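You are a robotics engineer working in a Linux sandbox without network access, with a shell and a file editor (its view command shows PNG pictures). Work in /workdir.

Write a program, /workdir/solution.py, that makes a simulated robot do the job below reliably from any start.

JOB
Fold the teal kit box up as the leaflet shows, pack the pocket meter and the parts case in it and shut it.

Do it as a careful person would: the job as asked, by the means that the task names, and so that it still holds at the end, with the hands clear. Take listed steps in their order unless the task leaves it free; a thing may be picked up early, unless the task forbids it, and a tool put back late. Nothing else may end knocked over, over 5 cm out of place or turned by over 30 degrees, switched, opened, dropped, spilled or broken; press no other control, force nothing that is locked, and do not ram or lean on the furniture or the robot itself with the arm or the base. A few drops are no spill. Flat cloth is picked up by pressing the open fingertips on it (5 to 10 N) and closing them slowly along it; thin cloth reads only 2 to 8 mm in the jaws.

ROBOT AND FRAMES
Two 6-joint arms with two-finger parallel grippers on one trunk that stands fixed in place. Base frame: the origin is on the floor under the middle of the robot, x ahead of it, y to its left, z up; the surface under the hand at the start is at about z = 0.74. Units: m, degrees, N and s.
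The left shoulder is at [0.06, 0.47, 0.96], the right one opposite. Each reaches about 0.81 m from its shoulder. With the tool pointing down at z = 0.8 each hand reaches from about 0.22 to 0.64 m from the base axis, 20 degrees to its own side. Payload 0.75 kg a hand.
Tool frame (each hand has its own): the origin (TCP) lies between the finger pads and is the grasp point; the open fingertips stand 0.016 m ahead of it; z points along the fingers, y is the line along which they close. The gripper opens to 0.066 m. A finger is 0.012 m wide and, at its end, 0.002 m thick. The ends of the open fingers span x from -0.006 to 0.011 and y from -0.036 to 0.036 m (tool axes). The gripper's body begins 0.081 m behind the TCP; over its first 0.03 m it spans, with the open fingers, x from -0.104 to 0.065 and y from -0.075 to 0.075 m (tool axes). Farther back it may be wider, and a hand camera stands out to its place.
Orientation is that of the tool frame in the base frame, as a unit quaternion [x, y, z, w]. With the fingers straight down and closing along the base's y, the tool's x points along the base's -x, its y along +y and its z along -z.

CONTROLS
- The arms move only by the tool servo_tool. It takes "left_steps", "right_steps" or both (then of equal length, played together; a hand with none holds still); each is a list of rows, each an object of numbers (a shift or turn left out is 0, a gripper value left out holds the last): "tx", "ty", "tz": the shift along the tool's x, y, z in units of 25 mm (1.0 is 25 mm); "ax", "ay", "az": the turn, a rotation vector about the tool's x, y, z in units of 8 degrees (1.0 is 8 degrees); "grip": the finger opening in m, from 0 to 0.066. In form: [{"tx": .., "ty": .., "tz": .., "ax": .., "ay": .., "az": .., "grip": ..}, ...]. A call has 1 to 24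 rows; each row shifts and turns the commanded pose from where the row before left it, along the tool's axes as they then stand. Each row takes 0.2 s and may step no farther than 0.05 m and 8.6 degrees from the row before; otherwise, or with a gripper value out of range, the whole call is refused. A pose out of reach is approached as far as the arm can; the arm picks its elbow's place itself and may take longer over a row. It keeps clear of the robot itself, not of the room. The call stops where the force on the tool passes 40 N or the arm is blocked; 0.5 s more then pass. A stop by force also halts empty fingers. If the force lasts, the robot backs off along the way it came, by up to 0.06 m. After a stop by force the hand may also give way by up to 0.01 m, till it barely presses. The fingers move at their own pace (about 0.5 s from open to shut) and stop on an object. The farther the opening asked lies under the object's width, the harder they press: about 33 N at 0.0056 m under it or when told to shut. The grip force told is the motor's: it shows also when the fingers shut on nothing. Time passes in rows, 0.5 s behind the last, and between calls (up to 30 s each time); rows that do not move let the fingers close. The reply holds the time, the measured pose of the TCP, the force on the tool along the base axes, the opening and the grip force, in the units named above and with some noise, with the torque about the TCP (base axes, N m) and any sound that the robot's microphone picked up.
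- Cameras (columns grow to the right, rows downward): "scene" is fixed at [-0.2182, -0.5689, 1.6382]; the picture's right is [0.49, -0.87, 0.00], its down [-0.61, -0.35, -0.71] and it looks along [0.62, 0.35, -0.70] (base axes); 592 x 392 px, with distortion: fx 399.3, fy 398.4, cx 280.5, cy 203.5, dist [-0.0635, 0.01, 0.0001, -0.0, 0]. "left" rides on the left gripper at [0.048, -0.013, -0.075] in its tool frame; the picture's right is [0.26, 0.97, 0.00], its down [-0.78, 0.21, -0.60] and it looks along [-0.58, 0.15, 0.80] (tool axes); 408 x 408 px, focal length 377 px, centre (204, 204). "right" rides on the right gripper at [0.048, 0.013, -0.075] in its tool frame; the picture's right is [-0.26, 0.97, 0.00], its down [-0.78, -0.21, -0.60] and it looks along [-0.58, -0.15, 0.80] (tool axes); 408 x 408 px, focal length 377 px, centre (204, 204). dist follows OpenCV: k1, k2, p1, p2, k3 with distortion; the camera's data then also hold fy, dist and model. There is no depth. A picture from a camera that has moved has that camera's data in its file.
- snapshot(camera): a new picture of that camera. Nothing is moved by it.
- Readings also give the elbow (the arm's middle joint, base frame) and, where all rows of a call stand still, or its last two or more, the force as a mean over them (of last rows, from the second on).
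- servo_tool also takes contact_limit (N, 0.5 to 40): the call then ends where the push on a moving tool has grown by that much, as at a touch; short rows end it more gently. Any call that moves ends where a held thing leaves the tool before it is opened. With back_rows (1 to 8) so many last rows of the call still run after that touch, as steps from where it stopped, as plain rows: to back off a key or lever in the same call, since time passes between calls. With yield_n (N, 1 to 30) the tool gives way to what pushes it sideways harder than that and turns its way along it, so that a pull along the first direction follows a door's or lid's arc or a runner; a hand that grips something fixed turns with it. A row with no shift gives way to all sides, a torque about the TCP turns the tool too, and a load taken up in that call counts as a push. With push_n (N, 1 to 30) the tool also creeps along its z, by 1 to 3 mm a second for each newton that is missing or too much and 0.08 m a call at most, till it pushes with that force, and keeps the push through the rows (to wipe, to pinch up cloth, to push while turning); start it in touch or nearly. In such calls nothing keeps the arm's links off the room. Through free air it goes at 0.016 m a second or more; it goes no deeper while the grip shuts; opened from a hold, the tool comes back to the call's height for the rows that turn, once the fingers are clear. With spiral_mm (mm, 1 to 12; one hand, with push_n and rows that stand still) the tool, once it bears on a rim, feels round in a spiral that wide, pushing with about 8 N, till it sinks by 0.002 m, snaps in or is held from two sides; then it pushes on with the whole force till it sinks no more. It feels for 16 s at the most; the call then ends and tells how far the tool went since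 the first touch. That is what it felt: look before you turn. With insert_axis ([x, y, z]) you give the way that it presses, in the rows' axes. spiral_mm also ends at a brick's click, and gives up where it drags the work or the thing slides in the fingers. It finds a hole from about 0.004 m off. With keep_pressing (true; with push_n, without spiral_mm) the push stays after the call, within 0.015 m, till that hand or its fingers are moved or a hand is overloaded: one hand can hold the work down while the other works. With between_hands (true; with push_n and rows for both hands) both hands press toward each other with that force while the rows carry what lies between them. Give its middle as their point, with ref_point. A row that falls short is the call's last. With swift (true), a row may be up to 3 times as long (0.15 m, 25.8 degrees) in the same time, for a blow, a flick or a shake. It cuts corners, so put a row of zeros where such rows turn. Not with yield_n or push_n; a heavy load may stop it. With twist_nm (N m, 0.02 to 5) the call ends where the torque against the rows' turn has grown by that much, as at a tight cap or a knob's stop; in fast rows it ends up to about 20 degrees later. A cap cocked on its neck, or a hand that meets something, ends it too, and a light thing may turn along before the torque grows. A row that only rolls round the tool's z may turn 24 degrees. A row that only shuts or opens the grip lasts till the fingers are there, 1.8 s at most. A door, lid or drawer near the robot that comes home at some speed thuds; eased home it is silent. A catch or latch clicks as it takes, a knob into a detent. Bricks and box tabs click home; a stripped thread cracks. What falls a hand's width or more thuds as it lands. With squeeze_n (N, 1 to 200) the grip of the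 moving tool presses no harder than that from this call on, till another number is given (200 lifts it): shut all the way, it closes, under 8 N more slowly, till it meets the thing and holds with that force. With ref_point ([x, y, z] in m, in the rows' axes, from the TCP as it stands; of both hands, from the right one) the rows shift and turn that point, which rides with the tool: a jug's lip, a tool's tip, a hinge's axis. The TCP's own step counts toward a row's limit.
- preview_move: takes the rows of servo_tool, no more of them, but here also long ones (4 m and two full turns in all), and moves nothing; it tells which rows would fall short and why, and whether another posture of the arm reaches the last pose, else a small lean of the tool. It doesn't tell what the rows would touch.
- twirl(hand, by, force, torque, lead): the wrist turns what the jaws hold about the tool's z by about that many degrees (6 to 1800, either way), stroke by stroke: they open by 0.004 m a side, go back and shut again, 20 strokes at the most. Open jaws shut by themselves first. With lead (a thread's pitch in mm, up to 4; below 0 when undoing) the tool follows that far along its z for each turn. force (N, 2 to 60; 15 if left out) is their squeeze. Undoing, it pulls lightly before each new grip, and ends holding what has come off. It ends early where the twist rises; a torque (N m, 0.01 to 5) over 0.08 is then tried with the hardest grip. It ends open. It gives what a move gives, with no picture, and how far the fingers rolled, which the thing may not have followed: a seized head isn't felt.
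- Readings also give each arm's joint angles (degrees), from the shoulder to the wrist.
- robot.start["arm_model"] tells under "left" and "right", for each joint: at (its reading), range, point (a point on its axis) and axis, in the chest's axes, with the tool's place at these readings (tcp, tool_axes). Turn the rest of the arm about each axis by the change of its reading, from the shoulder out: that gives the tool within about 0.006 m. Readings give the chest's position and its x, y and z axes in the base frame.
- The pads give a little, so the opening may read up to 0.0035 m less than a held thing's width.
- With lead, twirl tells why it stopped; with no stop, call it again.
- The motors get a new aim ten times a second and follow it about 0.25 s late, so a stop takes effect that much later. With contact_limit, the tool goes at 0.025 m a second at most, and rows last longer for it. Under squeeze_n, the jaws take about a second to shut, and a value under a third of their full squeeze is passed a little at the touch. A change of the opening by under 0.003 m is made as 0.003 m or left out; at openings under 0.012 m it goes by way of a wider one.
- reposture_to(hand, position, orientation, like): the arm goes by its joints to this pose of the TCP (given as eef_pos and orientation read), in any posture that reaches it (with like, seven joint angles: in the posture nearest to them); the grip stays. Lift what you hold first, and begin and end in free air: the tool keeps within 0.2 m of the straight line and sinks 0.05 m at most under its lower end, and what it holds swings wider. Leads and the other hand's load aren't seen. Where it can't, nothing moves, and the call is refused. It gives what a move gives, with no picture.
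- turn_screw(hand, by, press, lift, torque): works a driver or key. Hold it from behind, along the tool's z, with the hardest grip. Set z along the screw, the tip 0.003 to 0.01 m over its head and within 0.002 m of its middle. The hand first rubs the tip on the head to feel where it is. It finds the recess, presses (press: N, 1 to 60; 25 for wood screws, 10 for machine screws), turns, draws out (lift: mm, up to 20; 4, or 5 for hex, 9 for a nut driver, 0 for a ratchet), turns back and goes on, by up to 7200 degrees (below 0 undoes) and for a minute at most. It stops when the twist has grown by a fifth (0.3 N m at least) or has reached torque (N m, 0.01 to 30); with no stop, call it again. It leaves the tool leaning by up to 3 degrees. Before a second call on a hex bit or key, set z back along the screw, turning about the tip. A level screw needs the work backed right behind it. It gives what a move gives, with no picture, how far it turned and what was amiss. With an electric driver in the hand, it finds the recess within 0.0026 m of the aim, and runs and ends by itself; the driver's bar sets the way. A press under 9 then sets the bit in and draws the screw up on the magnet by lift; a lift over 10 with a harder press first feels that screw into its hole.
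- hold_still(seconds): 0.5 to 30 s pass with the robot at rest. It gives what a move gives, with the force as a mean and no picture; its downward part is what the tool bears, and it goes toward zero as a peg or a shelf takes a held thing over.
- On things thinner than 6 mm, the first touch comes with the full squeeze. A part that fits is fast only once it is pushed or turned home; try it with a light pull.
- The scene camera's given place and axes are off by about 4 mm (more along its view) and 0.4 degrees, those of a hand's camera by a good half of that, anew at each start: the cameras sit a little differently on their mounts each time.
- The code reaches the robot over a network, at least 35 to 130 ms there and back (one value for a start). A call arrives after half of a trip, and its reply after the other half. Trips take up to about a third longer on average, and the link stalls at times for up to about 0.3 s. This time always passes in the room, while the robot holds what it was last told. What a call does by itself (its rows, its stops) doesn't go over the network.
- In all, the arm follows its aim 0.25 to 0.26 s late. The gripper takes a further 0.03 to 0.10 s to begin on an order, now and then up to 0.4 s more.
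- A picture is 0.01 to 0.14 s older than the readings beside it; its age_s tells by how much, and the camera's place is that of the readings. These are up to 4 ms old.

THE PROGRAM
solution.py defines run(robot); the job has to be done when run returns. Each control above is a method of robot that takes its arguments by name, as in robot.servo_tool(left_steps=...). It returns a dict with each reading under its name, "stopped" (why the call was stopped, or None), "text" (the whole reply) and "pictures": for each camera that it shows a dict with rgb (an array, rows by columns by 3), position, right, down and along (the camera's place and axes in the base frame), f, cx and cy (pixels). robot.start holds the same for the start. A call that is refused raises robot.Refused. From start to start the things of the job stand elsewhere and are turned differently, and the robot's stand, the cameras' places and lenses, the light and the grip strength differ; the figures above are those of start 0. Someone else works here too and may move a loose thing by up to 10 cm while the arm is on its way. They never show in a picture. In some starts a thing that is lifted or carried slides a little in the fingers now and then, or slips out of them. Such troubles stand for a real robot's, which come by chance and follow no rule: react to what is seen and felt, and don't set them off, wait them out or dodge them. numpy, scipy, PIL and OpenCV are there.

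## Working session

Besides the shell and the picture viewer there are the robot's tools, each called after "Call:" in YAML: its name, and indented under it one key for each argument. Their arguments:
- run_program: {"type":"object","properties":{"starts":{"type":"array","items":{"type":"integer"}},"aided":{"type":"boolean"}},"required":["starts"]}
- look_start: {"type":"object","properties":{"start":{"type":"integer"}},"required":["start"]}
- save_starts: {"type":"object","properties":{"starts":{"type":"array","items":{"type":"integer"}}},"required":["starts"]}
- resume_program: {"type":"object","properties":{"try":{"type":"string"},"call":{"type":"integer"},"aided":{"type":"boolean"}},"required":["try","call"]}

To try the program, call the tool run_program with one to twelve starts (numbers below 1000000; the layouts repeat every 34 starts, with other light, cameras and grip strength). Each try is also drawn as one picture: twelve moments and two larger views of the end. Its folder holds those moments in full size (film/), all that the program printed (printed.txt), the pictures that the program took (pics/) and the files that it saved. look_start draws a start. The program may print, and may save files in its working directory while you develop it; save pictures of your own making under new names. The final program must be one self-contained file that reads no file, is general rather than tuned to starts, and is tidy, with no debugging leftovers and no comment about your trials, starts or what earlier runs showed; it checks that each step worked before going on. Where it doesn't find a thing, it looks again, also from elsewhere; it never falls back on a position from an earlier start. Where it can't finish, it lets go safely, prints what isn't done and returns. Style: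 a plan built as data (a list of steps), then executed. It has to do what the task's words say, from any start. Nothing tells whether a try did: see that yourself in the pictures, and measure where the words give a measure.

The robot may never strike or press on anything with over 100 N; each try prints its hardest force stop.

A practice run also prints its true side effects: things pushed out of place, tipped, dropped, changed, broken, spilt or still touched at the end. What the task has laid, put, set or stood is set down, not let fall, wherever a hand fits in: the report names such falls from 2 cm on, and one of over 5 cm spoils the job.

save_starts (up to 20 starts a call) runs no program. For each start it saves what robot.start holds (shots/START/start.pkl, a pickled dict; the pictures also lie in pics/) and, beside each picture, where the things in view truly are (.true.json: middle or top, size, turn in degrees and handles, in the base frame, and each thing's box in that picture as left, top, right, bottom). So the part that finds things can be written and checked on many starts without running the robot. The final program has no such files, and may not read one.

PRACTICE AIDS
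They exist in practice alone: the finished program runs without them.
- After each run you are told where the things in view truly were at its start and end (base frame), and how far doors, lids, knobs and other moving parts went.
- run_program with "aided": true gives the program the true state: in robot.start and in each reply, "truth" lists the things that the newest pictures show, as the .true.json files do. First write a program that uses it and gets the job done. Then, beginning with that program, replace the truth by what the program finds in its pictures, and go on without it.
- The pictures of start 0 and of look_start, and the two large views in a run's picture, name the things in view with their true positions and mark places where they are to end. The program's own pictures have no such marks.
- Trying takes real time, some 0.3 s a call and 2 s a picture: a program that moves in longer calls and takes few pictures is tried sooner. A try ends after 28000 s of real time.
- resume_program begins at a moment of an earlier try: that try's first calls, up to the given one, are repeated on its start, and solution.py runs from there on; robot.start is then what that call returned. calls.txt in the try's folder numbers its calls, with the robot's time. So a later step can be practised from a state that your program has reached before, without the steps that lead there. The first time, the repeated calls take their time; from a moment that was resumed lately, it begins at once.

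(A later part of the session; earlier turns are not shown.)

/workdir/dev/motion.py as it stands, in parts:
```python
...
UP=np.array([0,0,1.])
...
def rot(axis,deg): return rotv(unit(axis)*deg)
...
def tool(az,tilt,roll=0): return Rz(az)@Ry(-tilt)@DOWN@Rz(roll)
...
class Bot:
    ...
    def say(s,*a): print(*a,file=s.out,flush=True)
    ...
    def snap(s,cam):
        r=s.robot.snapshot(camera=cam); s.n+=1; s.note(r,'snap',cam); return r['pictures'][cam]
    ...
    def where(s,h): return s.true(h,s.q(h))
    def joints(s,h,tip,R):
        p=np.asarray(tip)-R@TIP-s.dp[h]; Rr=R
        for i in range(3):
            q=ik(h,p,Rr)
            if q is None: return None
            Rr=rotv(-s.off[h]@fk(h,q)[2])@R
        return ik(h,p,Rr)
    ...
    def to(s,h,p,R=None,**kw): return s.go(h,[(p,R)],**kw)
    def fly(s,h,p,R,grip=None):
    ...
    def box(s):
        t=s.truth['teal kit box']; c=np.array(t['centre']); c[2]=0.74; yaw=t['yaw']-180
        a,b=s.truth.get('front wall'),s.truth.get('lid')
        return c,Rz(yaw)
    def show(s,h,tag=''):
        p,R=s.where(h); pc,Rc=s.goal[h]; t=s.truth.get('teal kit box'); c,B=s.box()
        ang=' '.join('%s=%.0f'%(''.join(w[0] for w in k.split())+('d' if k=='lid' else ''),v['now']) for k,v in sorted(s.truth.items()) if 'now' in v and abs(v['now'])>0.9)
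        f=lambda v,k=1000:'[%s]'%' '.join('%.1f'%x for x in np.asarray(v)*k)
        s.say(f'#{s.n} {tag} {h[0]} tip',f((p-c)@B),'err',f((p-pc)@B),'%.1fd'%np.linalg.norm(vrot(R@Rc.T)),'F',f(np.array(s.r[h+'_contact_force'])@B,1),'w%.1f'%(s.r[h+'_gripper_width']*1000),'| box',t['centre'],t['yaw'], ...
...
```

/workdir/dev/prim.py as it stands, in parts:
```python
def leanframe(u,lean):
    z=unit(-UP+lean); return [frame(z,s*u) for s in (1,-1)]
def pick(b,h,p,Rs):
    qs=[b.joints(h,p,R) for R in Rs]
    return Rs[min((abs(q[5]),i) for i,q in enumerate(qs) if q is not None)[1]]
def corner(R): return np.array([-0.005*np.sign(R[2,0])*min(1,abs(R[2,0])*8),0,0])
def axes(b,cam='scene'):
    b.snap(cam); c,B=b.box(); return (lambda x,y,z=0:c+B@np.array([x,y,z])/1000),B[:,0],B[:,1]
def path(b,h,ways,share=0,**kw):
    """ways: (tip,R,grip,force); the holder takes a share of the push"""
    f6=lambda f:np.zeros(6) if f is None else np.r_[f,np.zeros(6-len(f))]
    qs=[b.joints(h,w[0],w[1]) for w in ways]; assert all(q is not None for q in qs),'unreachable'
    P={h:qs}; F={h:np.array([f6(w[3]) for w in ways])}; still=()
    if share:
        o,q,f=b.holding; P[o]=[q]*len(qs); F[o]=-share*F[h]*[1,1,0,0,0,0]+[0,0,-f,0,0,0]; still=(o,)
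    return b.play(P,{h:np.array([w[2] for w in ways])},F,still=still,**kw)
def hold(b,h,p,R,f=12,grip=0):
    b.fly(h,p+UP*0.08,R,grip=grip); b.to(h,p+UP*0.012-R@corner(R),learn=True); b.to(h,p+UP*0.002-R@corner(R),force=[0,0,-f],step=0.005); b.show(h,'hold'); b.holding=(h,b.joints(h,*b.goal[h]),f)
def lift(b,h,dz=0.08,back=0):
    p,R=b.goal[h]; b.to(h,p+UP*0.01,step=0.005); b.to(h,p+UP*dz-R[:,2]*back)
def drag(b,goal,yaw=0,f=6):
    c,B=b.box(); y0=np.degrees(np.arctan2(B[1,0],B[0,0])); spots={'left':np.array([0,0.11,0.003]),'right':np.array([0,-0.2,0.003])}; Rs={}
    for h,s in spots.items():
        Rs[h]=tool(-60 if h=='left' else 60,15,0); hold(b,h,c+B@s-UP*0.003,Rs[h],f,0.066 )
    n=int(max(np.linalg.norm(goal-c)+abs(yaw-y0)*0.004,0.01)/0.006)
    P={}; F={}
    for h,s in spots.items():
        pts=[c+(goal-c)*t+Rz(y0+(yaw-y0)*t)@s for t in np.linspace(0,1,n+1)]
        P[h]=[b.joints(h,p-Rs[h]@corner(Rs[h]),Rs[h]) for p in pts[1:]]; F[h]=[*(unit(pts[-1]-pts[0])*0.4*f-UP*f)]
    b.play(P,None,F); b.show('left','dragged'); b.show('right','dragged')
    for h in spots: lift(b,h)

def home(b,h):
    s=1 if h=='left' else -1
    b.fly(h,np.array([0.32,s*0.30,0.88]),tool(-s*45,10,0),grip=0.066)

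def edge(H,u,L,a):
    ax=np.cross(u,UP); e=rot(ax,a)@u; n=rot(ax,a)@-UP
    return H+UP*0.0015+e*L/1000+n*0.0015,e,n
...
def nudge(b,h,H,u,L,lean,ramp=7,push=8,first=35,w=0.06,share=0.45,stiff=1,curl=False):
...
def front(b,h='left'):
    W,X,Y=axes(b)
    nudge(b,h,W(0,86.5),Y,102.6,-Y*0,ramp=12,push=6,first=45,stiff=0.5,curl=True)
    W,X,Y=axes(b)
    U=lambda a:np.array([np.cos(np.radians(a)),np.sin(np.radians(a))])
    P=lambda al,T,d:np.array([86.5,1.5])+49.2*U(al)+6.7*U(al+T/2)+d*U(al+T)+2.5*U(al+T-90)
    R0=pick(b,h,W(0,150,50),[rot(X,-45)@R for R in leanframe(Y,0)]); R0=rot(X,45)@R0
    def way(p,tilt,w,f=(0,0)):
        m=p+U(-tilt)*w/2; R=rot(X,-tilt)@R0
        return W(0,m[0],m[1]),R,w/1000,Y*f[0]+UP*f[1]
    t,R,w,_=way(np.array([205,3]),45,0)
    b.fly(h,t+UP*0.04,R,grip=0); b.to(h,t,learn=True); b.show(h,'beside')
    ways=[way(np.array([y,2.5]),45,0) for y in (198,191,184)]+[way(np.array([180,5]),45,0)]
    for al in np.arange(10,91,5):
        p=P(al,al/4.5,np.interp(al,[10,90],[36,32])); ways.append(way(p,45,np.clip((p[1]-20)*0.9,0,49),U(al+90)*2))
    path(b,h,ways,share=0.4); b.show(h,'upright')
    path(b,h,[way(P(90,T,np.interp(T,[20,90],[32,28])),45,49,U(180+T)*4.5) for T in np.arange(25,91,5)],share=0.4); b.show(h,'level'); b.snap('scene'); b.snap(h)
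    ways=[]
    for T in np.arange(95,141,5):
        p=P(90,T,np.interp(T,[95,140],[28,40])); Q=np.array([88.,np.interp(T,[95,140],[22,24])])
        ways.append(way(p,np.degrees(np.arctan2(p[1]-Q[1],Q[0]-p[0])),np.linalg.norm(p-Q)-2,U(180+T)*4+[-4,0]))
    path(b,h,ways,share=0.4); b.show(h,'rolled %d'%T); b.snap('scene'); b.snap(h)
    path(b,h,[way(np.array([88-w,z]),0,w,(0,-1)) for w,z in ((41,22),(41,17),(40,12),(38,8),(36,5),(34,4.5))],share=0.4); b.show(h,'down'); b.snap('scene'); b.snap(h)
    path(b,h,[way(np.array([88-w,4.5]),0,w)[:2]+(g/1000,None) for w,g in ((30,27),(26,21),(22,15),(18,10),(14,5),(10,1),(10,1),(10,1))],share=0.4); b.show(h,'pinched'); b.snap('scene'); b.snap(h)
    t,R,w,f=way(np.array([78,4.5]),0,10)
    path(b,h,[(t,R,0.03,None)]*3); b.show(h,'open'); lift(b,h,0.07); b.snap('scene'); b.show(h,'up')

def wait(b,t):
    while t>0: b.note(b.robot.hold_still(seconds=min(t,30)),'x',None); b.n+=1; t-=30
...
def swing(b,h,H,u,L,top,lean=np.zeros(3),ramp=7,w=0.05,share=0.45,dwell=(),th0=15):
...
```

```bash
cd /workdir && ./res 039 32 && cat > dev/exp.py <<'E'
def trial(b,h,s,Yp,push,share,ramp=3,top=11,rows=5,w=0.06,L=48.9,name='right side'):
    W,X,Y=axes(b); H=W(s*86.5,Yp); u=s*X; c0,B0=b.box()
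    ax=np.cross(u,UP); R=pick(b,h,H,[rot(ax,-ramp)@R for R in leanframe(u,0*u)])
    off=-rot(ax,-ramp)@u*w/2-R@corner(R); pt=R.T@-off; E=H+u*L/1000+off
    b.to(h,E+u*0.007+UP*0.005,R,step=0.012,learn=True,grip=w)
    path(b,h,[(E+u*o/1000+UP*z/1000,R,w,[*(-UP*2-u*f),*pt]) for o,z,f in ((7,2,0),(7,0,0),(5,-.5,.5),(3,-1,1),(1,-1.5,2),(0,-1.5,push*.4),(0,-1.5,push*.7),(0,-1.5,push))],share=share)
    P=b.where(h)[0]; e0=(P-E)@B0*1000; c1=b.box()[0]
    H1=P-off-u*L/1000; ways=[]
    for a in np.linspace(0,top,rows+1):
        p,e,n=edge(H1,u,L,a); f=np.interp(a,[0,14,25,45],[0,2.7,2.8,3])
        ways.append((p+off,R,w,[*(-e*push-n*f),*pt]))
    path(b,h,ways,share=share); a1=b.truth[name]['now']; d1=(b.where(h)[0]-P)@B0*1000; F=np.array(b.r['right_contact_force'])
    wait(b,3); a2=b.truth[name]['now']; d2=(b.where(h)[0]-P)@B0*1000
    b.say('P',push,'share',share,'ramp',ramp,'touch',e0.round(1),'moved',d1.round(1),'angle',a1,'later',a2,d2.round(1),'holder %.0f'%np.linalg.norm(F),'box',((c1-c0)*1000).round(0),((b.box()[0]-c0)*1000).round(0),b.truth['teal kit box']['yaw'])
    p=ways[-1][0]
    path(b,h,[(p+u*0.008,R,w,None),(E+u*0.01+UP*0.015,R,w,None)],share=share)
def body(b):
    b.holding=('right',b.joints('right',*b.goal['right']),20)
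    W,X,Y=axes(b); R=pick(b,'left',W(-86,50),leanframe(-X,0*X))
    b.fly('left',W(-115,50,40),R,grip=0.06)
    for push,share,ramp in ((7,.5,3),(5,.5,3),(10,.7,3),(13,.8,3),(7,.5,3),(10,.7,0),(10,.7,8),(10,.7,15),(7,.7,8),(4,.7,8)):
        trial(b,'left',-1,50,push,share,ramp)
E
./mk
```

```text
/workdir/runs/039_start0 45.8 servo
```

Call:
resume_program:
  try: "039_start0"
  call: 32
  aided: true

```text
start 0: the program ran to its end; ended at 144 s after 62 calls; force stops 0; side effects: kit box is still touched; picture: runs/043_start0/film.png
truly, at the start (base frame, m): teal kit box middle [0.414, -0.004, 0.742], turned 169.0 degrees; pocket meter middle [0.435, 0.295, 0.748], turned 27.0 degrees; teal kit box inside top [0.413, -0.005, 0.743], turned 169.0 degrees; parts case middle [0.573, -0.283, 0.748], turned -154.0 degrees; teal kit box right front ear middle [0.326, 0.128, 0.742], turned to 0.0 degrees (shut 90.0, open 0.0); teal kit box wall top middle [0.44, 0.133, 0.742], turned to 0.0 degrees (shut 90.0, open 0.0); teal kit box inner wall middle [0.445, 0.16, 0.742], turned to 0.0 degrees (shut 90.0, open 0.0); teal kit box front wall middle [0.434, 0.106, 0.742], turned to 0.0 degrees (shut 90.0, open 0.0); teal kit box right side middle [0.304, 0.017, 0.742], turned to -0.0 degrees (shut 90.0, open 0.0); teal kit box left front ear middle [0.544, 0.086, 0.742], turned to 0.0 degrees (shut 90.0, open 0.0); teal kit box right back ear middle [0.284, -0.092, 0.742], turned to -0.0 degrees (shut 90.0, open 0.0); teal kit box left side middle [0.523, -0.025, 0.742], turned to -0.0 degrees (shut 90.0, open 0.0); parts holder middle [0.58, -0.86, 0.75], turned -90.0 degrees; teal kit box back wall middle [0.393, -0.113, 0.742], turned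 to -0.1 degrees (shut 90.0, open 0.0); orange pulley middle [0.351, 0.475, 0.762], turned 180.0 degrees; box leaflet middle [0.68, 0.042, 0.873], turned -101.0 degrees
truly, at the end (base frame, m): teal kit box middle [0.431, 0.081, 0.741], turned 164.0 degrees; pocket meter middle [0.521, 0.368, 0.748], turned -1.0 degrees; teal kit box inside top [0.431, 0.079, 0.743], turned 164.0 degrees; parts case middle [0.573, -0.283, 0.748], turned -154.0 degrees; teal kit box right side middle [0.325, 0.112, 0.741], turned to 0.0 degrees (shut 90.0, open 0.0); teal kit box right front ear middle [0.356, 0.22, 0.742], turned to 0.4 degrees (shut 90.0, open 0.0); teal kit box back wall middle [0.401, -0.026, 0.741], turned to 0.1 degrees (shut 90.0, open 0.0); teal kit box left side middle [0.538, 0.05, 0.742], turned to 0.4 degrees (shut 90.0, open 0.0); teal kit box front wall middle [0.462, 0.188, 0.742], turned to 0.3 degrees (shut 90.0, open 0.0); teal kit box right back ear middle [0.294, 0.005, 0.742], turned to 0.4 degrees (shut 90.0, open 0.0); teal kit box wall top middle [0.47, 0.215, 0.742], turned to -0.2 degrees (shut 90.0, open 0.0); teal kit box inner wall middle [0.478, 0.241, 0.742], turned to 0.3 degrees (shut 90.0, open 0.0); teal kit box left front ear middle [0.569, 0.158, 0.742], turned to 0.4 degrees (shut 90.0, open 0.0); teal kit box lid middle [0.371, -0.128, 0.742], turned to -0.1 degrees (shut 90.0, open 0.0); teal kit box right lid wing middle [0.273, -0.103, 0.742], turned to 0.4 degrees (shut 90.0, open 0.0); teal kit box left lid wing middle [0.468, -0.159, 0.742], turned to 0.1 degrees (shut 90.0, open 0.0)
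truly, parts that move: teal kit box right front ear turns from 90 (shut) to 0 (open) degrees: 0 at the start, 0 to 0.4 on the way, 0.4 at the end; teal kit box wall top turns from 90 (shut) to 0 (open) degrees: 0 at the start, -0.3 to 0.2 on the way, -0.2 at the end; teal kit box inner wall turns from 90 (shut) to 0 (open) degrees: 0 at the start, 0 to 0.4 on the way, 0.3 at the end; teal kit box front wall turns from 90 (shut) to 0 (open) degrees: 0 at the start, -0.1 to 0.7 on the way, 0.3 at the end; teal kit box right side turns from 90 (shut) to 0 (open) degrees: -0 at the start, -0 to 11 on the way, 0 at the end; teal kit box left front ear turns from 90 (shut) to 0 (open) degrees: 0 at the start, 0 to 0.4 on the way, 0.4 at the end; teal kit box right back ear turns from 90 (shut) to 0 (open) degrees: -0 at the start, -0 to 0.4 on the way, 0.4 at the end; teal kit box left side turns from 90 (shut) to 0 (open) degrees: -0 at the start, -0 to 0.4 on the way, 0.4 at the end
```

```bash
cd /workdir && ./o
```

```text
== /workdir/runs/043_start0
P 7 share 0.5 ramp 3 touch [ 2.  -0.   1.1] moved [3.9 1.3 7.9] angle 8.8 later 10.0 [4.8 0.8 8.9] holder 22 box [0. 0. 0.] [ 3. -1.  0.] 177.0
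P 5 share 0.5 ramp 3 touch [ 1.1 -0.4  1. ] moved [0.8 0.1 7.8] angle 9.3 later 11.0 [1.7 0.3 9.2] holder 21 box [0. 0. 0.] [ 0. -1.  0.] 177.0
P 10 share 0.7 ramp 3 touch [ 1.  -1.2  1.3] moved [3.9 2.2 4.7] angle 5.7 later 7.3 [5.3 2.2 6.3] holder 25 box [-2.  0.  0.] [ 2. -1.  0.] 175.0
P 13 share 0.8 ramp 3 touch [ 4.1 -1.6  1.5] moved [9.8 3.  5.7] angle 6.4 later 8.3 [10.9  3.2  7.4] holder 22 box [1. 0. 0.] [ 9. -2.  0.] 172.0
P 7 share 0.5 ramp 3 touch [ 2.8 -1.   1. ] moved [4.4 1.1 7.6] angle 8.6 later 10.5 [5.6 0.5 9.2] holder 19 box [1. 0. 0.] [ 4. -2.  0.] 171.0
   hands near 9
P 10 share 0.7 ramp 0 touch [ 6.9 -3.6  3.3] moved [25.1 -0.8 19.5] angle 0.1 later 0.1 [26.4 -1.5 21. ] holder 20 box [ 3. -1.  0.] [ 2. -1.  0.] 168.0
P 10 share 0.7 ramp 8 touch [ 4.6 -0.9  2.3] moved [3.1 1.1 4.5] angle 5.6 later 7.1 [4.6 1.4 5.6] holder 24 box [ 2. -1.  0.] [ 4. -2.  0.] 166.0
P 10 share 0.7 ramp 15 touch [ 3.1 -0.8  2.9] moved [1.3 0.6 6.4] angle 8.1 later 9.8 [2.8 1.1 7.9] holder 21 box [ 1. -1.  0.] [ 2. -2.  0.] 165.0
P 7 share 0.7 ramp 8 touch [ 2.4 -0.6  2. ] moved [1.1 0.6 5.7] angle 7.2 later 8.9 [1.7 0.3 7.2] holder 19 box [0. 1. 0.] [1. 0. 0.] 164.0
P 4 share 0.7 ramp 8 touch [1.2 0.5 2.4] moved [ 1.1 -0.   6.5] angle 8.2 later 9.6 [ 1.8 -0.1  7.4] holder 22 box [0. 0. 0.] [0. 0. 0.] 164.0
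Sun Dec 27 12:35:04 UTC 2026
```

```bash
cd /workdir && python3 - <<'E'
import re
s=open('dev/prim.py').read()
def cut(s,name):
    m=re.search(r'^def %s\(.*?(?=^def |\Z)'%name,s,re.S|re.M); return s[:m.start()]+s[m.end():]
s=cut(cut(s,'prise'),'nudge')
s+='''
def prise(b,h,H,u,L,names,ramp=9,push=5.5,first=40,w=0.05,share=0.6,lean=np.zeros(3),tries=3,need=9):
    ax=np.cross(u,UP); R=pick(b,h,H,[rot(ax,-ramp)@R for R in leanframe(u,lean)])
    off=-rot(ax,-ramp)@u*w/2-R@corner(R)
    pt=R.T@-off; E=H+u*L/1000+off; V=130/L
    b.fly(h,E+u*0.007+UP*0.04,R,grip=w)
    for k in range(tries):
        b.to(h,E+u*0.007+UP*0.005,step=0.012,learn=True)
        path(b,h,[(E+u*o/1000+UP*z/1000,R,w,[*(-UP*2-u*f),*pt]) for o,z,f in ((7,2,0),(7,0,0),(5,-.5,.5),(3,-1,1),(1,-1.5,1.5),(0,-1.5,push*.5),(0,-1.5,push*.8),(0,-1.5,push))],share=share); b.show(h,'touch')
        P=b.where(h)[0]; H1=P-off-u*L/1000; ways=[]
        for a in np.linspace(0,first,15):
            p,e,n=edge(H1-UP*0.003,u,L,a); f=np.interp(a,[0,14],[0,V])
            ways.append((p+off,R,w,[*(-e*push-n*f),*pt]))
        path(b,h,ways,share=share); b.show(h,'lifted')
        p=ways[-1][0]
        path(b,h,[(p+u*0.006,R,w,None),(E+u*0.008+UP*(p-E)[2],R,w,None),(E+u*0.01+UP*0.025,R,w,None)],share=share); b.show(h,'off')
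        if sum(b.truth[n]['now']*k for n,k in names.items())>need: return True
    raise SystemExit
'''
s=s.replace("    nudge(b,h,W(0,86.5),Y,102.6,-Y*0,ramp=12,push=6,first=45,stiff=0.5,curl=True)","    prise(b,h,W(0,86.5),Y,102.6,{'front wall':1.8,'wall top':.9,'inner wall':.8},push=3.5,first=35)")
open('dev/prim.py','w').write(s)
E
./res 040 165; cat > dev/exp.py <<'E'
def body(b):
    W,X,Y=axes(b)
    hold(b,'right',W(0,-30),tool(88,40,0),17)
    front(b)
    lift(b,'right',0.09); axes(b); b.show('right')
E
./mk
```

```text
/workdir/runs/040_start0 395.8 snap
```

Call:
resume_program:
  try: "040_start0"
  call: 165
  aided: true

```text
start 0: the program ran to its end; ended at 449 s after 37 calls; force stops 0; side effects: none; picture: runs/044_start0/film.png
truly, at the start (base frame, m): teal kit box middle [0.414, -0.004, 0.742], turned 169.0 degrees; pocket meter middle [0.435, 0.295, 0.748], turned 27.0 degrees; teal kit box inside top [0.413, -0.005, 0.743], turned 169.0 degrees; parts case middle [0.573, -0.283, 0.748], turned -154.0 degrees; teal kit box right front ear middle [0.326, 0.128, 0.742], turned to 0.0 degrees (shut 90.0, open 0.0); teal kit box wall top middle [0.44, 0.133, 0.742], turned to 0.0 degrees (shut 90.0, open 0.0); teal kit box inner wall middle [0.445, 0.16, 0.742], turned to 0.0 degrees (shut 90.0, open 0.0); teal kit box front wall middle [0.434, 0.106, 0.742], turned to 0.0 degrees (shut 90.0, open 0.0); teal kit box right side middle [0.304, 0.017, 0.742], turned to -0.0 degrees (shut 90.0, open 0.0); teal kit box left front ear middle [0.544, 0.086, 0.742], turned to 0.0 degrees (shut 90.0, open 0.0); teal kit box right back ear middle [0.284, -0.092, 0.742], turned to -0.0 degrees (shut 90.0, open 0.0); teal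 kit box left side middle [0.523, -0.025, 0.742], turned to -0.0 degrees (shut 90.0, open 0.0); parts holder middle [0.58, -0.86, 0.75], turned -90.0 degrees; teal kit box back wall middle [0.393, -0.113, 0.742], turned to -0.1 degrees (shut 90.0, open 0.0); orange pulley middle [0.351, 0.475, 0.762], turned 180.0 degrees; box leaflet middle [0.68, 0.042, 0.873], turned -101.0 degrees
truly, at the end (base frame, m): teal kit box middle [0.373, -0.002, 0.741], turned -179.0 degrees; pocket meter middle [0.521, 0.368, 0.748], turned -1.0 degrees; teal kit box inside top [0.373, -0.004, 0.743], turned -179.0 degrees; parts case middle [0.573, -0.283, 0.748], turned -154.0 degrees; teal kit box wall top middle [0.372, 0.081, 0.792], turned to 69.7 degrees (shut 90.0, open 0.0); teal kit box inner wall middle [0.372, 0.077, 0.769], turned to 108.4 degrees (shut 90.0, open 0.0); teal kit box front wall middle [0.372, 0.084, 0.766], turned to 89.8 degrees (shut 90.0, open 0.0); teal kit box right front ear middle [0.315, 0.08, 0.766], turned to 89.6 degrees (shut 90.0, open 0.0); teal kit box left front ear middle [0.429, 0.082, 0.766], turned to 89.6 degrees (shut 90.0, open 0.0); teal kit box left back ear middle [0.433, -0.085, 0.766], turned to 89.5 degrees (shut 90.0, open 0.0); teal kit box right back ear middle [0.315, -0.086, 0.766], turned to 90.0 degrees (shut 90.0, open 0.0); teal kit box left side middle [0.46, -0.001, 0.766], turned to 90.2 degrees (shut 90.0, open 0.0); teal kit box right side middle [0.287, -0.003, 0.766], turned to 89.7 degrees (shut 90.0, open 0.0); teal kit box back wall middle [0.374, -0.114, 0.742], turned to 0.1 degrees (shut 90.0, open 0.0); teal kit box lid middle [0.376, -0.22, 0.742], turned to -0.1 degrees (shut 90.0, open 0.0); teal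 kit box left lid wing middle [0.477, -0.222, 0.742], turned to 0.1 degrees (shut 90.0, open 0.0)
truly, parts that move: teal kit box right front ear turns from 90 (shut) to 0 (open) degrees: 0 at the start, 0 to 92.8 on the way, 89.6 at the end; teal kit box wall top turns from 90 (shut) to 0 (open) degrees: 0 at the start, -1.3 to 98.4 on the way, 69.7 at the end; teal kit box inner wall turns from 90 (shut) to 0 (open) degrees: 0 at the start, -1 to 110 on the way, 108.4 at the end; teal kit box front wall turns from 90 (shut) to 0 (open) degrees: 0 at the start, -0.5 to 90.6 on the way, 89.8 at the end; teal kit box right side turns from 90 (shut) to 0 (open) degrees: -0 at the start, -0 to 90.5 on the way, 89.7 at the end; teal kit box left front ear turns from 90 (shut) to 0 (open) degrees: 0 at the start, 0 to 90.1 on the way, 89.6 at the end; teal kit box right back ear turns from 90 (shut) to 0 (open) degrees: -0 at the start, -0 to 90.1 on the way, 90 at the end; teal kit box left side turns from 90 (shut) to 0 (open) degrees: -0 at the start, -0 to 90.5 on the way, 90.2 at the end
```

```bash
cd /workdir && ./o | sed 's/lbe=90 lfe=90 ls=89 rbe=90 rfe=91 rs=87//'; ./mont -c 4 'pics/*left.png'
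```

```text
== /workdir/runs/044_start0
#169 hold r tip [-2.3 -30.0 5.5] err [-1.5 -2.8 0.3] 1.2d F [-12.5 -13.6 28.5] w0.0 | [0.371, -0.001] -179.0 0 
#173 touch l tip [-0.3 163.6 4.5] err [-0.3 -0.8 2.1] 0.8d F [-3.5 9.2 2.5] w50.3 | [0.371, -0.001] -179.0 0 
#174 lifted l tip [0.6 144.7 60.8] err [0.9 -1.3 0.1] 0.7d F [-1.6 7.3 -6.9] w50.7 | [0.371, -0.001] -179.0 0 fw=22 iw=12  wt=13
#175 off l tip [0.7 174.0 28.1] err [0.7 -0.4 -0.8] 0.4d F [1.3 -1.4 5.6] w49.9 | [0.371, -0.001] -179.0 0 fw=4 iw=-1  wt=-1
#177 touch l tip [-0.5 163.2 4.4] err [-0.5 -1.3 2.0] 0.8d F [-10.2 13.3 1.3] w50.3 | [0.371, -0.001] -179.0 0 fw=4 iw=-1  wt=-1
#178 lifted l tip [0.5 142.6 60.7] err [1.0 -2.8 0.2] 0.6d F [0.2 6.3 -8.8] w50.3 | [0.371, -0.001] -179.0 0 fw=27 iw=9  wt=10
#179 off l tip [-0.9 175.6 27.7] err [-0.9 1.2 -1.2] 0.3d F [-0.4 0.2 3.6] w49.9 | [0.371, -0.001] -179.0 0 fw=6 
#182 beside l tip [-0.7 205.8 2.6] err [-0.7 0.8 -0.4] 0.3d F [-8.1 3.6 8.1] w0.0 | [0.371, -0.001] -179.0 0 fw=6 
#183 upright l tip [-2.5 94.9 71.1] err [-0.6 -1.2 0.2] 0.6d F [-9.8 9.9 4.7] w47.2 | [0.373, -0.003] -179.0 0 fw=90 iw=6  wt=8
#184 level l tip [-2.8 72.5 39.2] err [-0.8 -0.6 -1.5] 0.3d F [-9.1 5.8 9.1] w48.0 | [0.373, -0.003] -179.0 0 fw=89 iw=11  wt=66
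   hands near 8
#187 rolled 140 l tip [3.1 70.2 26.4] err [5.1 -1.1 2.4] 1.1d F [-5.5 14.4 6.7] w32.8 | [0.373, -0.003] -179.0 0 fw=91 iw=37 lbe=90 lfe=90 ls=90 rbe=90 rfe=93 rs=90 wt=98
   hands near 7
#190 down l tip [-3.4 70.5 5.3] err [-1.5 -2.5 0.8] 0.3d F [11.1 -18.6 -6.8] w34.7 | [0.373, -0.003] -179.0 0 fw=90 iw=51 lbe=90 lfe=90 ls=90 rbe=90 rfe=93 rs=90 wt=98
#193 pinched l tip [-3.8 82.7 4.6] err [-0.8 -2.4 0.1] 0.4d F [-1.6 -0.3 0.3] w8.2 | [0.374, -0.003] -179.0 0 fw=90 iw=110 lbe=90 lfe=90 ls=90 rbe=90 rfe=93 rs=90 wt=70
#196 open l tip [-3.4 84.3 5.0] err [-0.5 -0.7 0.5] 0.1d F [-5.3 6.2 -1.1] w30.4 | [0.374, -0.003] -179.0 0 fw=90 iw=109 lbe=90 lfe=90 ls=90 rbe=90 rfe=93 rs=90 wt=70
#199 up l tip [-2.2 83.9 75.0] err [0.8 -1.2 0.5] 0.3d F [-0.8 1.2 -7.8] w30.4 | [0.374, -0.003] -179.0 0 fw=90 iw=109 lbe=90 lfe=90 ls=90 rbe=90 rfe=93 rs=90 wt=70
#202  r tip [-2.4 -23.9 98.0] err [0.4 2.2 2.8] 0.7d F [2.0 2.1 -8.1] w0.0 | [0.373, -0.002] -179.0 0 fw=90 iw=108 lbe=90 lfe=90 ls=90 rbe=90 rfe=93 rs=90 wt=70
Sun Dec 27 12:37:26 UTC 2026
4 (408, 1632, 3)
```

```bash
cd /workdir && ./res 044 193; cat > dev/exp.py <<'E'
def body(b):
    b.holding=('right',b.joints('right',*b.goal['right']),17); h='left'
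    t,R=b.goal[h]; b.show(h,'start')
    path(b,h,[(t,R,0.0,None)]*4,squeeze_n=6); b.show(h,'light'); b.say(b.r['left_grip_force'])
    path(b,h,[(t-UP*0.001*k,R,0.0,-UP*2*k) for k in (1,2,3,3)]); b.show(h,'pressed')
    path(b,h,[(t,R,0.03,None)]*3,squeeze_n=200); b.show(h,'open'); lift(b,h,0.07); b.snap('scene'); b.show(h,'up')
    lift(b,'right',0.09); axes(b); b.show('right')
E
./mk
```

```text
/workdir/runs/044_start0 443.0 servo
```

Call:
resume_program:
  try: "044_start0"
  call: 193
  aided: true

```text
start 0: the program ran to its end; ended at 452 s after 9 calls; force stops 0; side effects: none; picture: runs/045_start0/film.png
truly, at the start (base frame, m): teal kit box middle [0.414, -0.004, 0.742], turned 169.0 degrees; pocket meter middle [0.435, 0.295, 0.748], turned 27.0 degrees; teal kit box inside top [0.413, -0.005, 0.743], turned 169.0 degrees; parts case middle [0.573, -0.283, 0.748], turned -154.0 degrees; teal kit box right front ear middle [0.326, 0.128, 0.742], turned to 0.0 degrees (shut 90.0, open 0.0); teal kit box wall top middle [0.44, 0.133, 0.742], turned to 0.0 degrees (shut 90.0, open 0.0); teal kit box inner wall middle [0.445, 0.16, 0.742], turned to 0.0 degrees (shut 90.0, open 0.0); teal kit box front wall middle [0.434, 0.106, 0.742], turned to 0.0 degrees (shut 90.0, open 0.0); teal kit box right side middle [0.304, 0.017, 0.742], turned to -0.0 degrees (shut 90.0, open 0.0); teal kit box left front ear middle [0.544, 0.086, 0.742], turned to 0.0 degrees (shut 90.0, open 0.0); teal kit box right back ear middle [0.284, -0.092, 0.742], turned to -0.0 degrees (shut 90.0, open 0.0); teal kit box left side middle [0.523, -0.025, 0.742], turned to -0.0 degrees (shut 90.0, open 0.0); parts holder middle [0.58, -0.86, 0.75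], turned -90.0 degrees; teal kit box back wall middle [0.393, -0.113, 0.742], turned to -0.1 degrees (shut 90.0, open 0.0); orange pulley middle [0.351, 0.475, 0.762], turned 180.0 degrees; box leaflet middle [0.68, 0.042, 0.873], turned -101.0 degrees
truly, at the end (base frame, m): teal kit box middle [0.373, -0.002, 0.741], turned -179.0 degrees; pocket meter middle [0.521, 0.368, 0.748], turned -1.0 degrees; teal kit box inside top [0.373, -0.004, 0.743], turned -179.0 degrees; parts case middle [0.573, -0.283, 0.748], turned -154.0 degrees; teal kit box wall top middle [0.372, 0.081, 0.792], turned to 69.8 degrees (shut 90.0, open 0.0); teal kit box inner wall middle [0.372, 0.077, 0.769], turned to 108.1 degrees (shut 90.0, open 0.0); teal kit box front wall middle [0.372, 0.084, 0.766], turned to 89.8 degrees (shut 90.0, open 0.0); teal kit box right front ear middle [0.315, 0.08, 0.766], turned to 89.6 degrees (shut 90.0, open 0.0); teal kit box left front ear middle [0.429, 0.082, 0.766], turned to 89.6 degrees (shut 90.0, open 0.0); teal kit box left back ear middle [0.433, -0.085, 0.766], turned to 89.5 degrees (shut 90.0, open 0.0); teal kit box right back ear middle [0.315, -0.086, 0.766], turned to 90.0 degrees (shut 90.0, open 0.0); teal kit box left side middle [0.46, -0.001, 0.766], turned to 90.2 degrees (shut 90.0, open 0.0); teal kit box right side middle [0.287, -0.004, 0.766], turned to 89.7 degrees (shut 90.0, open 0.0); teal kit box back wall middle [0.375, -0.114, 0.742], turned to 0.1 degrees (shut 90.0, open 0.0); teal kit box lid middle [0.376, -0.22, 0.742], turned to -0.1 degrees (shut 90.0, open 0.0); teal kit box left lid wing middle [0.477, -0.221, 0.742], turned to 0.1 degrees (shut 90.0, open 0.0)
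truly, parts that move: teal kit box right front ear turns from 90 (shut) to 0 (open) degrees: 0 at the start, 0 to 92.8 on the way, 89.6 at the end; teal kit box wall top turns from 90 (shut) to 0 (open) degrees: 0 at the start, -1.3 to 98.4 on the way, 69.8 at the end; teal kit box inner wall turns from 90 (shut) to 0 (open) degrees: 0 at the start, -1 to 110 on the way, 108.1 at the end; teal kit box front wall turns from 90 (shut) to 0 (open) degrees: 0 at the start, -0.5 to 90.6 on the way, 89.8 at the end; teal kit box right side turns from 90 (shut) to 0 (open) degrees: -0 at the start, -0 to 90.5 on the way, 89.7 at the end; teal kit box left front ear turns from 90 (shut) to 0 (open) degrees: 0 at the start, 0 to 92.8 on the way, 89.6 at the end; teal kit box right back ear turns from 90 (shut) to 0 (open) degrees: -0 at the start, -0 to 90.1 on the way, 90 at the end; teal kit box left side turns from 90 (shut) to 0 (open) degrees: -0 at the start, -0 to 90.5 on the way, 90.2 at the end
```

```bash
cd /workdir && ./o | sed 's/lbe=90 lfe=90 ls=90 rbe=90//'
```

```text
== /workdir/runs/045_start0
#193 start l tip [-3.7 82.7 4.8] err [-0.7 -2.4 0.3] 0.4d F [-0.4 1.4 -0.3] w8.2 | [0.374, -0.003] -179.0 0 fw=90 iw=110  rfe=90 rs=90 wt=70
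#194 light l tip [-3.9 82.8 4.9] err [-0.9 -2.3 0.4] 0.2d F [1.2 -2.3 0.3] w8.2 | [0.374, -0.003] -179.0 0 fw=90 iw=110  rfe=90 rs=90 wt=70
24.6
#195 pressed l tip [-3.8 82.8 4.8] err [-0.8 -2.3 3.3] 0.2d F [2.9 -5.6 5.9] w8.2 | [0.374, -0.003] -179.0 0 fw=90 iw=110  rfe=90 rs=90 wt=70
#196 open l tip [-2.8 85.8 4.7] err [0.2 0.8 0.2] 0.4d F [-0.4 1.7 -1.2] w30.4 | [0.374, -0.003] -179.0 0 fw=90 iw=108  rfe=90 rs=90 wt=70
#199 up l tip [-2.4 84.6 75.8] err [0.6 -0.5 1.3] 0.3d F [-0.7 1.7 -7.8] w30.4 | [0.374, -0.003] -179.0 0 fw=90 iw=108  rfe=90 rs=90 wt=70
#202  r tip [-2.9 -23.8 96.5] err [-0.1 2.4 1.3] 0.5d F [-1.6 -1.7 -8.5] w0.0 | [0.373, -0.002] -179.0 0 fw=90 iw=108  rfe=90 rs=90 wt=70
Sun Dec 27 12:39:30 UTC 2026
```

```bash
cd /workdir && ./res 044 196; cat > dev/exp.py <<'E'
def body(b):
    b.holding=('right',b.joints('right',*b.goal['right']),17); h='left'
    t,R=b.goal[h]; b.show(h,'start')
    path(b,h,[(t+UP*0.003,R,0.02,None)]*2)
    path(b,h,[(t+UP*0.003,R,0.0,None)]*8,squeeze_n=5); b.show(h,'light'); b.say(b.r['left_grip_force'])
    path(b,h,[(t+UP*(0.003-0.001*k),R,0.0,-UP*2*k) for k in (1,2,3,4,4)]); b.show(h,'pressed'); b.say(b.r['left_grip_force'])
    path(b,h,[(t,R,0.03,None)]*3,squeeze_n=200); b.show(h,'open'); lift(b,h,0.07); b.snap('scene'); b.show(h,'up')
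    lift(b,'right',0.09); axes(b); b.show('right')
E
./mk
```

```text
/workdir/runs/044_start0 444.2 servo
```

Call:
resume_program:
  try: "044_start0"
  call: 196
  aided: true

```text
start 0: the program ran to its end; ended at 455 s after 10 calls; force stops 0; side effects: none; picture: runs/046_start0/film.png
truly, at the start (base frame, m): teal kit box middle [0.414, -0.004, 0.742], turned 169.0 degrees; pocket meter middle [0.435, 0.295, 0.748], turned 27.0 degrees; teal kit box inside top [0.413, -0.005, 0.743], turned 169.0 degrees; parts case middle [0.573, -0.283, 0.748], turned -154.0 degrees; teal kit box right front ear middle [0.326, 0.128, 0.742], turned to 0.0 degrees (shut 90.0, open 0.0); teal kit box wall top middle [0.44, 0.133, 0.742], turned to 0.0 degrees (shut 90.0, open 0.0); teal kit box inner wall middle [0.445, 0.16, 0.742], turned to 0.0 degrees (shut 90.0, open 0.0); teal kit box front wall middle [0.434, 0.106, 0.742], turned to 0.0 degrees (shut 90.0, open 0.0); teal kit box right side middle [0.304, 0.017, 0.742], turned to -0.0 degrees (shut 90.0, open 0.0); teal kit box left front ear middle [0.544, 0.086, 0.742], turned to 0.0 degrees (shut 90.0, open 0.0); teal kit box right back ear middle [0.284, -0.092, 0.742], turned to -0.0 degrees (shut 90.0, open 0.0); teal kit box left side middle [0.523, -0.025, 0.742], turned to -0.0 degrees (shut 90.0, open 0.0); parts holder middle [0.58, -0.86, 0.75], turned -90.0 degrees; teal kit box back wall middle [0.393, -0.113, 0.742], turned to -0.1 degrees (shut 90.0, open 0.0); orange pulley middle [0.351, 0.475, 0.762], turned 180.0 degrees; box leaflet middle [0.68, 0.042, 0.873], turned -101.0 degrees
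truly, at the end (base frame, m): teal kit box middle [0.373, -0.002, 0.741], turned -179.0 degrees; pocket meter middle [0.521, 0.368, 0.748], turned -1.0 degrees; teal kit box inside top [0.373, -0.003, 0.743], turned -179.0 degrees; parts case middle [0.573, -0.283, 0.748], turned -154.0 degrees; teal kit box wall top middle [0.372, 0.082, 0.791], turned to 79.3 degrees (shut 90.0, open 0.0); teal kit box inner wall middle [0.372, 0.078, 0.768], turned to 99.7 degrees (shut 90.0, open 0.0); teal kit box front wall middle [0.372, 0.085, 0.766], turned to 89.5 degrees (shut 90.0, open 0.0); teal kit box left front ear middle [0.429, 0.083, 0.766], turned to 89.6 degrees (shut 90.0, open 0.0); teal kit box right front ear middle [0.314, 0.081, 0.766], turned to 89.6 degrees (shut 90.0, open 0.0); teal kit box left back ear middle [0.433, -0.084, 0.766], turned to 89.5 degrees (shut 90.0, open 0.0); teal kit box right back ear middle [0.315, -0.086, 0.766], turned to 90.0 degrees (shut 90.0, open 0.0); teal kit box left side middle [0.459, 0.0, 0.766], turned to 90.2 degrees (shut 90.0, open 0.0); teal kit box right side middle [0.286, -0.003, 0.766], turned to 89.6 degrees (shut 90.0, open 0.0); teal kit box back wall middle [0.375, -0.113, 0.742], turned to 0.0 degrees (shut 90.0, open 0.0); teal kit box lid middle [0.377, -0.219, 0.742], turned to -0.0 degrees (shut 90.0, open 0.0); teal kit box left lid wing middle [0.478, -0.221, 0.742], turned to 0.1 degrees (shut 90.0, open 0.0)
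truly, parts that move: teal kit box right front ear turns from 90 (shut) to 0 (open) degrees: 0 at the start, 0 to 89.6 on the way, 89.6 at the end; teal kit box wall top turns from 90 (shut) to 0 (open) degrees: 0 at the start, 0 to 79.4 on the way, 79.3 at the end; teal kit box inner wall turns from 90 (shut) to 0 (open) degrees: 0 at the start, 0 to 110 on the way, 99.7 at the end; teal kit box front wall turns from 90 (shut) to 0 (open) degrees: 0 at the start, 0 to 90 on the way, 89.5 at the end; teal kit box right side turns from 90 (shut) to 0 (open) degrees: -0 at the start, -0 to 89.8 on the way, 89.6 at the end; teal kit box left front ear turns from 90 (shut) to 0 (open) degrees: 0 at the start, 0 to 89.6 on the way, 89.6 at the end; teal kit box right back ear turns from 90 (shut) to 0 (open) degrees: -0 at the start, -0 to 90 on the way, 90 at the end; teal kit box left side turns from 90 (shut) to 0 (open) degrees: -0 at the start, -0 to 90.3 on the way, 90.2 at the end
```

```bash
cd /workdir && ./o | sed 's/lbe=90 lfe=90 ls=90 rbe=90//'
```

```text
== /workdir/runs/046_start0
#196 start l tip [-3.5 84.3 4.9] err [-0.6 -0.7 0.4] 0.1d F [-4.0 6.5 -1.4] w30.4 | [0.374, -0.003] -179.0 0 fw=90 iw=109  rfe=93 rs=90 wt=70
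#198 light l tip [-4.1 82.4 5.3] err [-2.1 -1.6 -2.2] 0.1d F [-1.6 0.6 -1.1] w9.0 | [0.373, -0.002] -179.0 0 fw=90 iw=109  rfe=93 rs=90 wt=71
3.0
#199 pressed l tip [-4.0 82.3 3.0] err [-2.0 -1.7 -0.5] 0.1d F [-6.6 7.7 1.5] w9.4 | [0.373, -0.002] -179.0 0 fw=90 iw=101  rfe=93 rs=90 wt=79
3.5
#200 open l tip [-3.7 83.6 2.9] err [-1.7 -0.5 -1.6] 0.2d F [9.1 -12.3 -0.3] w30.0 | [0.373, -0.002] -179.0 0 fw=90 iw=100  rfe=93 rs=90 wt=79
#203 up l tip [-2.0 83.5 75.0] err [-0.0 -0.5 0.5] 0.2d F [-0.5 2.2 -7.9] w30.0 | [0.373, -0.002] -179.0 0 fw=90 iw=100  rfe=93 rs=90 wt=79
#206  r tip [-1.9 -24.4 96.6] err [0.9 1.7 1.4] 0.5d F [-0.6 -1.1 -8.4] w0.0 | [0.373, -0.002] -179.0 0 fw=90 iw=100  rfe=93 rs=90 wt=79
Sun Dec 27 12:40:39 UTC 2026
```

```bash
cd /workdir && ./res 046 206; cat > dev/exp.py <<'E'
def body(b):
    h='left'; W,X,Y=axes(b)
    R=pick(b,h,W(0,81,54),leanframe(X,0*X))
    b.fly(h,W(0,81,75),R,grip=0.05); b.to(h,W(0,81,57),learn=True); b.show(h,'above')
    for f in (4,8,12,16,20):
        path(b,h,[(W(0,81,53-f/6),R,0.05,-UP*f)]*2); b.show(h,'press %d'%f)
    lift(b,h,0.07); b.snap('scene'); b.show(h,'up'); b.snap(h)
E
./mk
```

```text
/workdir/runs/046_start0 454.8 snap
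```

Call:
resume_program:
  try: "046_start0"
  call: 206
  aided: true

```text
start 0: the program ran to its end; ended at 465 s after 9 calls; force stops 0; side effects: none; picture: runs/047_start0/film.png
truly, at the start (base frame, m): teal kit box middle [0.414, -0.004, 0.742], turned 169.0 degrees; pocket meter middle [0.435, 0.295, 0.748], turned 27.0 degrees; teal kit box inside top [0.413, -0.005, 0.743], turned 169.0 degrees; parts case middle [0.573, -0.283, 0.748], turned -154.0 degrees; teal kit box right front ear middle [0.326, 0.128, 0.742], turned to 0.0 degrees (shut 90.0, open 0.0); teal kit box wall top middle [0.44, 0.133, 0.742], turned to 0.0 degrees (shut 90.0, open 0.0); teal kit box inner wall middle [0.445, 0.16, 0.742], turned to 0.0 degrees (shut 90.0, open 0.0); teal kit box front wall middle [0.434, 0.106, 0.742], turned to 0.0 degrees (shut 90.0, open 0.0); teal kit box right side middle [0.304, 0.017, 0.742], turned to -0.0 degrees (shut 90.0, open 0.0); teal kit box left front ear middle [0.544, 0.086, 0.742], turned to 0.0 degrees (shut 90.0, open 0.0); teal kit box right back ear middle [0.284, -0.092, 0.742], turned to -0.0 degrees (shut 90.0, open 0.0); teal kit box left side middle [0.523, -0.025, 0.742], turned to -0.0 degrees (shut 90.0, open 0.0); parts holder middle [0.58, -0.86, 0.75], turned -90.0 degrees; teal kit box back wall middle [0.393, -0.113, 0.742], turned to -0.1 degrees (shut 90.0, open 0.0); orange pulley middle [0.351, 0.475, 0.762], turned 180.0 degrees; box leaflet middle [0.68, 0.042, 0.873], turned -101.0 degrees
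truly, at the end (base frame, m): teal kit box middle [0.373, -0.002, 0.742], turned -179.0 degrees; pocket meter middle [0.521, 0.368, 0.748], turned -1.0 degrees; teal kit box inside top [0.373, -0.004, 0.743], turned -179.0 degrees; parts case middle [0.573, -0.283, 0.748], turned -154.0 degrees; teal kit box wall top middle [0.372, 0.082, 0.791], turned to 88.6 degrees (shut 90.0, open 0.0); teal kit box inner wall middle [0.372, 0.078, 0.767], turned to 90.5 degrees (shut 90.0, open 0.0); teal kit box front wall middle [0.372, 0.085, 0.766], turned to 89.4 degrees (shut 90.0, open 0.0); teal kit box right front ear middle [0.314, 0.081, 0.766], turned to 89.6 degrees (shut 90.0, open 0.0); teal kit box left front ear middle [0.429, 0.082, 0.766], turned to 89.6 degrees (shut 90.0, open 0.0); teal kit box left back ear middle [0.433, -0.084, 0.766], turned to 89.5 degrees (shut 90.0, open 0.0); teal kit box right back ear middle [0.315, -0.086, 0.766], turned to 90.0 degrees (shut 90.0, open 0.0); teal kit box right side middle [0.286, -0.003, 0.766], turned to 89.5 degrees (shut 90.0, open 0.0); teal kit box left side middle [0.459, 0.0, 0.766], turned to 90.2 degrees (shut 90.0, open 0.0); teal kit box back wall middle [0.375, -0.113, 0.742], turned to -0.1 degrees (shut 90.0, open 0.0); teal kit box lid middle [0.377, -0.219, 0.741], turned to 0.1 degrees (shut 90.0, open 0.0); teal kit box left lid wing middle [0.478, -0.221, 0.742], turned to 0.1 degrees (shut 90.0, open 0.0)
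truly, parts that move: teal kit box right front ear turns from 90 (shut) to 0 (open) degrees: 0 at the start, 0 to 89.6 on the way, 89.6 at the end; teal kit box wall top turns from 90 (shut) to 0 (open) degrees: 0 at the start, 0 to 88.6 on the way, 88.6 at the end; teal kit box inner wall turns from 90 (shut) to 0 (open) degrees: 0 at the start, 0 to 110 on the way, 90.5 at the end; teal kit box front wall turns from 90 (shut) to 0 (open) degrees: 0 at the start, 0 to 90.5 on the way, 89.4 at the end; teal kit box right side turns from 90 (shut) to 0 (open) degrees: -0 at the start, -0 to 89.8 on the way, 89.5 at the end; teal kit box left front ear turns from 90 (shut) to 0 (open) degrees: 0 at the start, 0 to 89.6 on the way, 89.6 at the end; teal kit box right back ear turns from 90 (shut) to 0 (open) degrees: -0 at the start, -0 to 90 on the way, 90 at the end; teal kit box left side turns from 90 (shut) to 0 (open) degrees: -0 at the start, -0 to 90.3 on the way, 90.2 at the end
```

```bash
cd /workdir && ./o | sed 's/lbe=90 lfe=90 ls=90 rbe=90//'
```

```text
== /workdir/runs/047_start0
   tight fly -11
   hands near 4
#209 above l tip [0.3 82.0 56.3] err [0.3 1.0 -0.7] 0.4d F [2.6 -3.6 4.6] w50.3 | [0.373, -0.002] -179.0 0 fw=90 iw=100  rfe=93 rs=90 wt=79
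   >> ['heard: click, click']
#210 press 4 l tip [-0.5 82.2 53.0] err [-0.5 1.2 0.7] 0.3d F [-1.2 1.4 5.9] w49.9 | [0.373, -0.002] -179.0 0 fw=90 iw=98  rfe=93 rs=90 wt=81
#211 press 8 l tip [0.2 80.6 52.9] err [0.2 -0.4 1.2] 0.2d F [4.7 -7.7 9.1] w50.3 | [0.373, -0.002] -179.0 0 fw=90 iw=98  rfe=93 rs=90 wt=81
#212 press 12 l tip [0.2 80.6 52.9] err [0.2 -0.4 1.9] 0.2d F [1.6 -0.1 11.2] w50.3 | [0.373, -0.002] -179.0 0 fw=90 iw=98  rfe=93 rs=90 wt=81
#213 press 16 l tip [0.2 80.8 52.4] err [0.2 -0.2 2.1] 0.2d F [6.9 -7.3 14.6] w50.3 | [0.373, -0.002] -179.0 0 fw=90 iw=93  rfe=93 rs=90 wt=86
#214 press 20 l tip [0.2 80.7 51.8] err [0.2 -0.3 2.1] 0.2d F [1.0 -1.4 17.5] w50.3 | [0.373, -0.002] -179.0 0 fw=90 iw=91  rfe=93 rs=90 wt=88
   hands near -23
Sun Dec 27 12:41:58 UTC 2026
```

```bash
cd /workdir && ./res 047 214; python3 - <<'E'
s=open('dev/prim.py').read()
s=s.replace("def drag(b,goal,yaw=0,f=6):","def drag(b,goal,yaw=0,f=6,yl=0.11):").replace("'left':np.array([0,0.11,0.003])","'left':np.array([0,yl,0.003])")
open('dev/prim.py','w').write(s)
E
cat > dev/exp.py <<'E'
def body(b):
    b.to('right',b.goal['right'][0]+[0,-0.12,0]); lift(b,'left',0.05); axes(b)
    for s,nm in ((1,'left lid wing'),(-1,'right lid wing')):
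        drag(b,np.array([0.356 if s>0 else 0.392,0.09,0.74]),0,yl=0.02); home(b,'right'); W,X,Y=axes(b)
        hold(b,'left',W(-s*20,-172),tool(-80,45,0),20)
        W,X,Y=axes(b)
        prise(b,'right',W(s*82,-238),s*X,40.9,{nm:1},push=6.5,first=45)
        W,X,Y=axes(b)
        swing(b,'right',W(s*82,-238),s*X,40.9,128,dwell=(5,))
        lift(b,'left',0.09)
    axes(b); b.show('left')
E
./mk
```

```text
/workdir/runs/047_start0 463.7 servo
```

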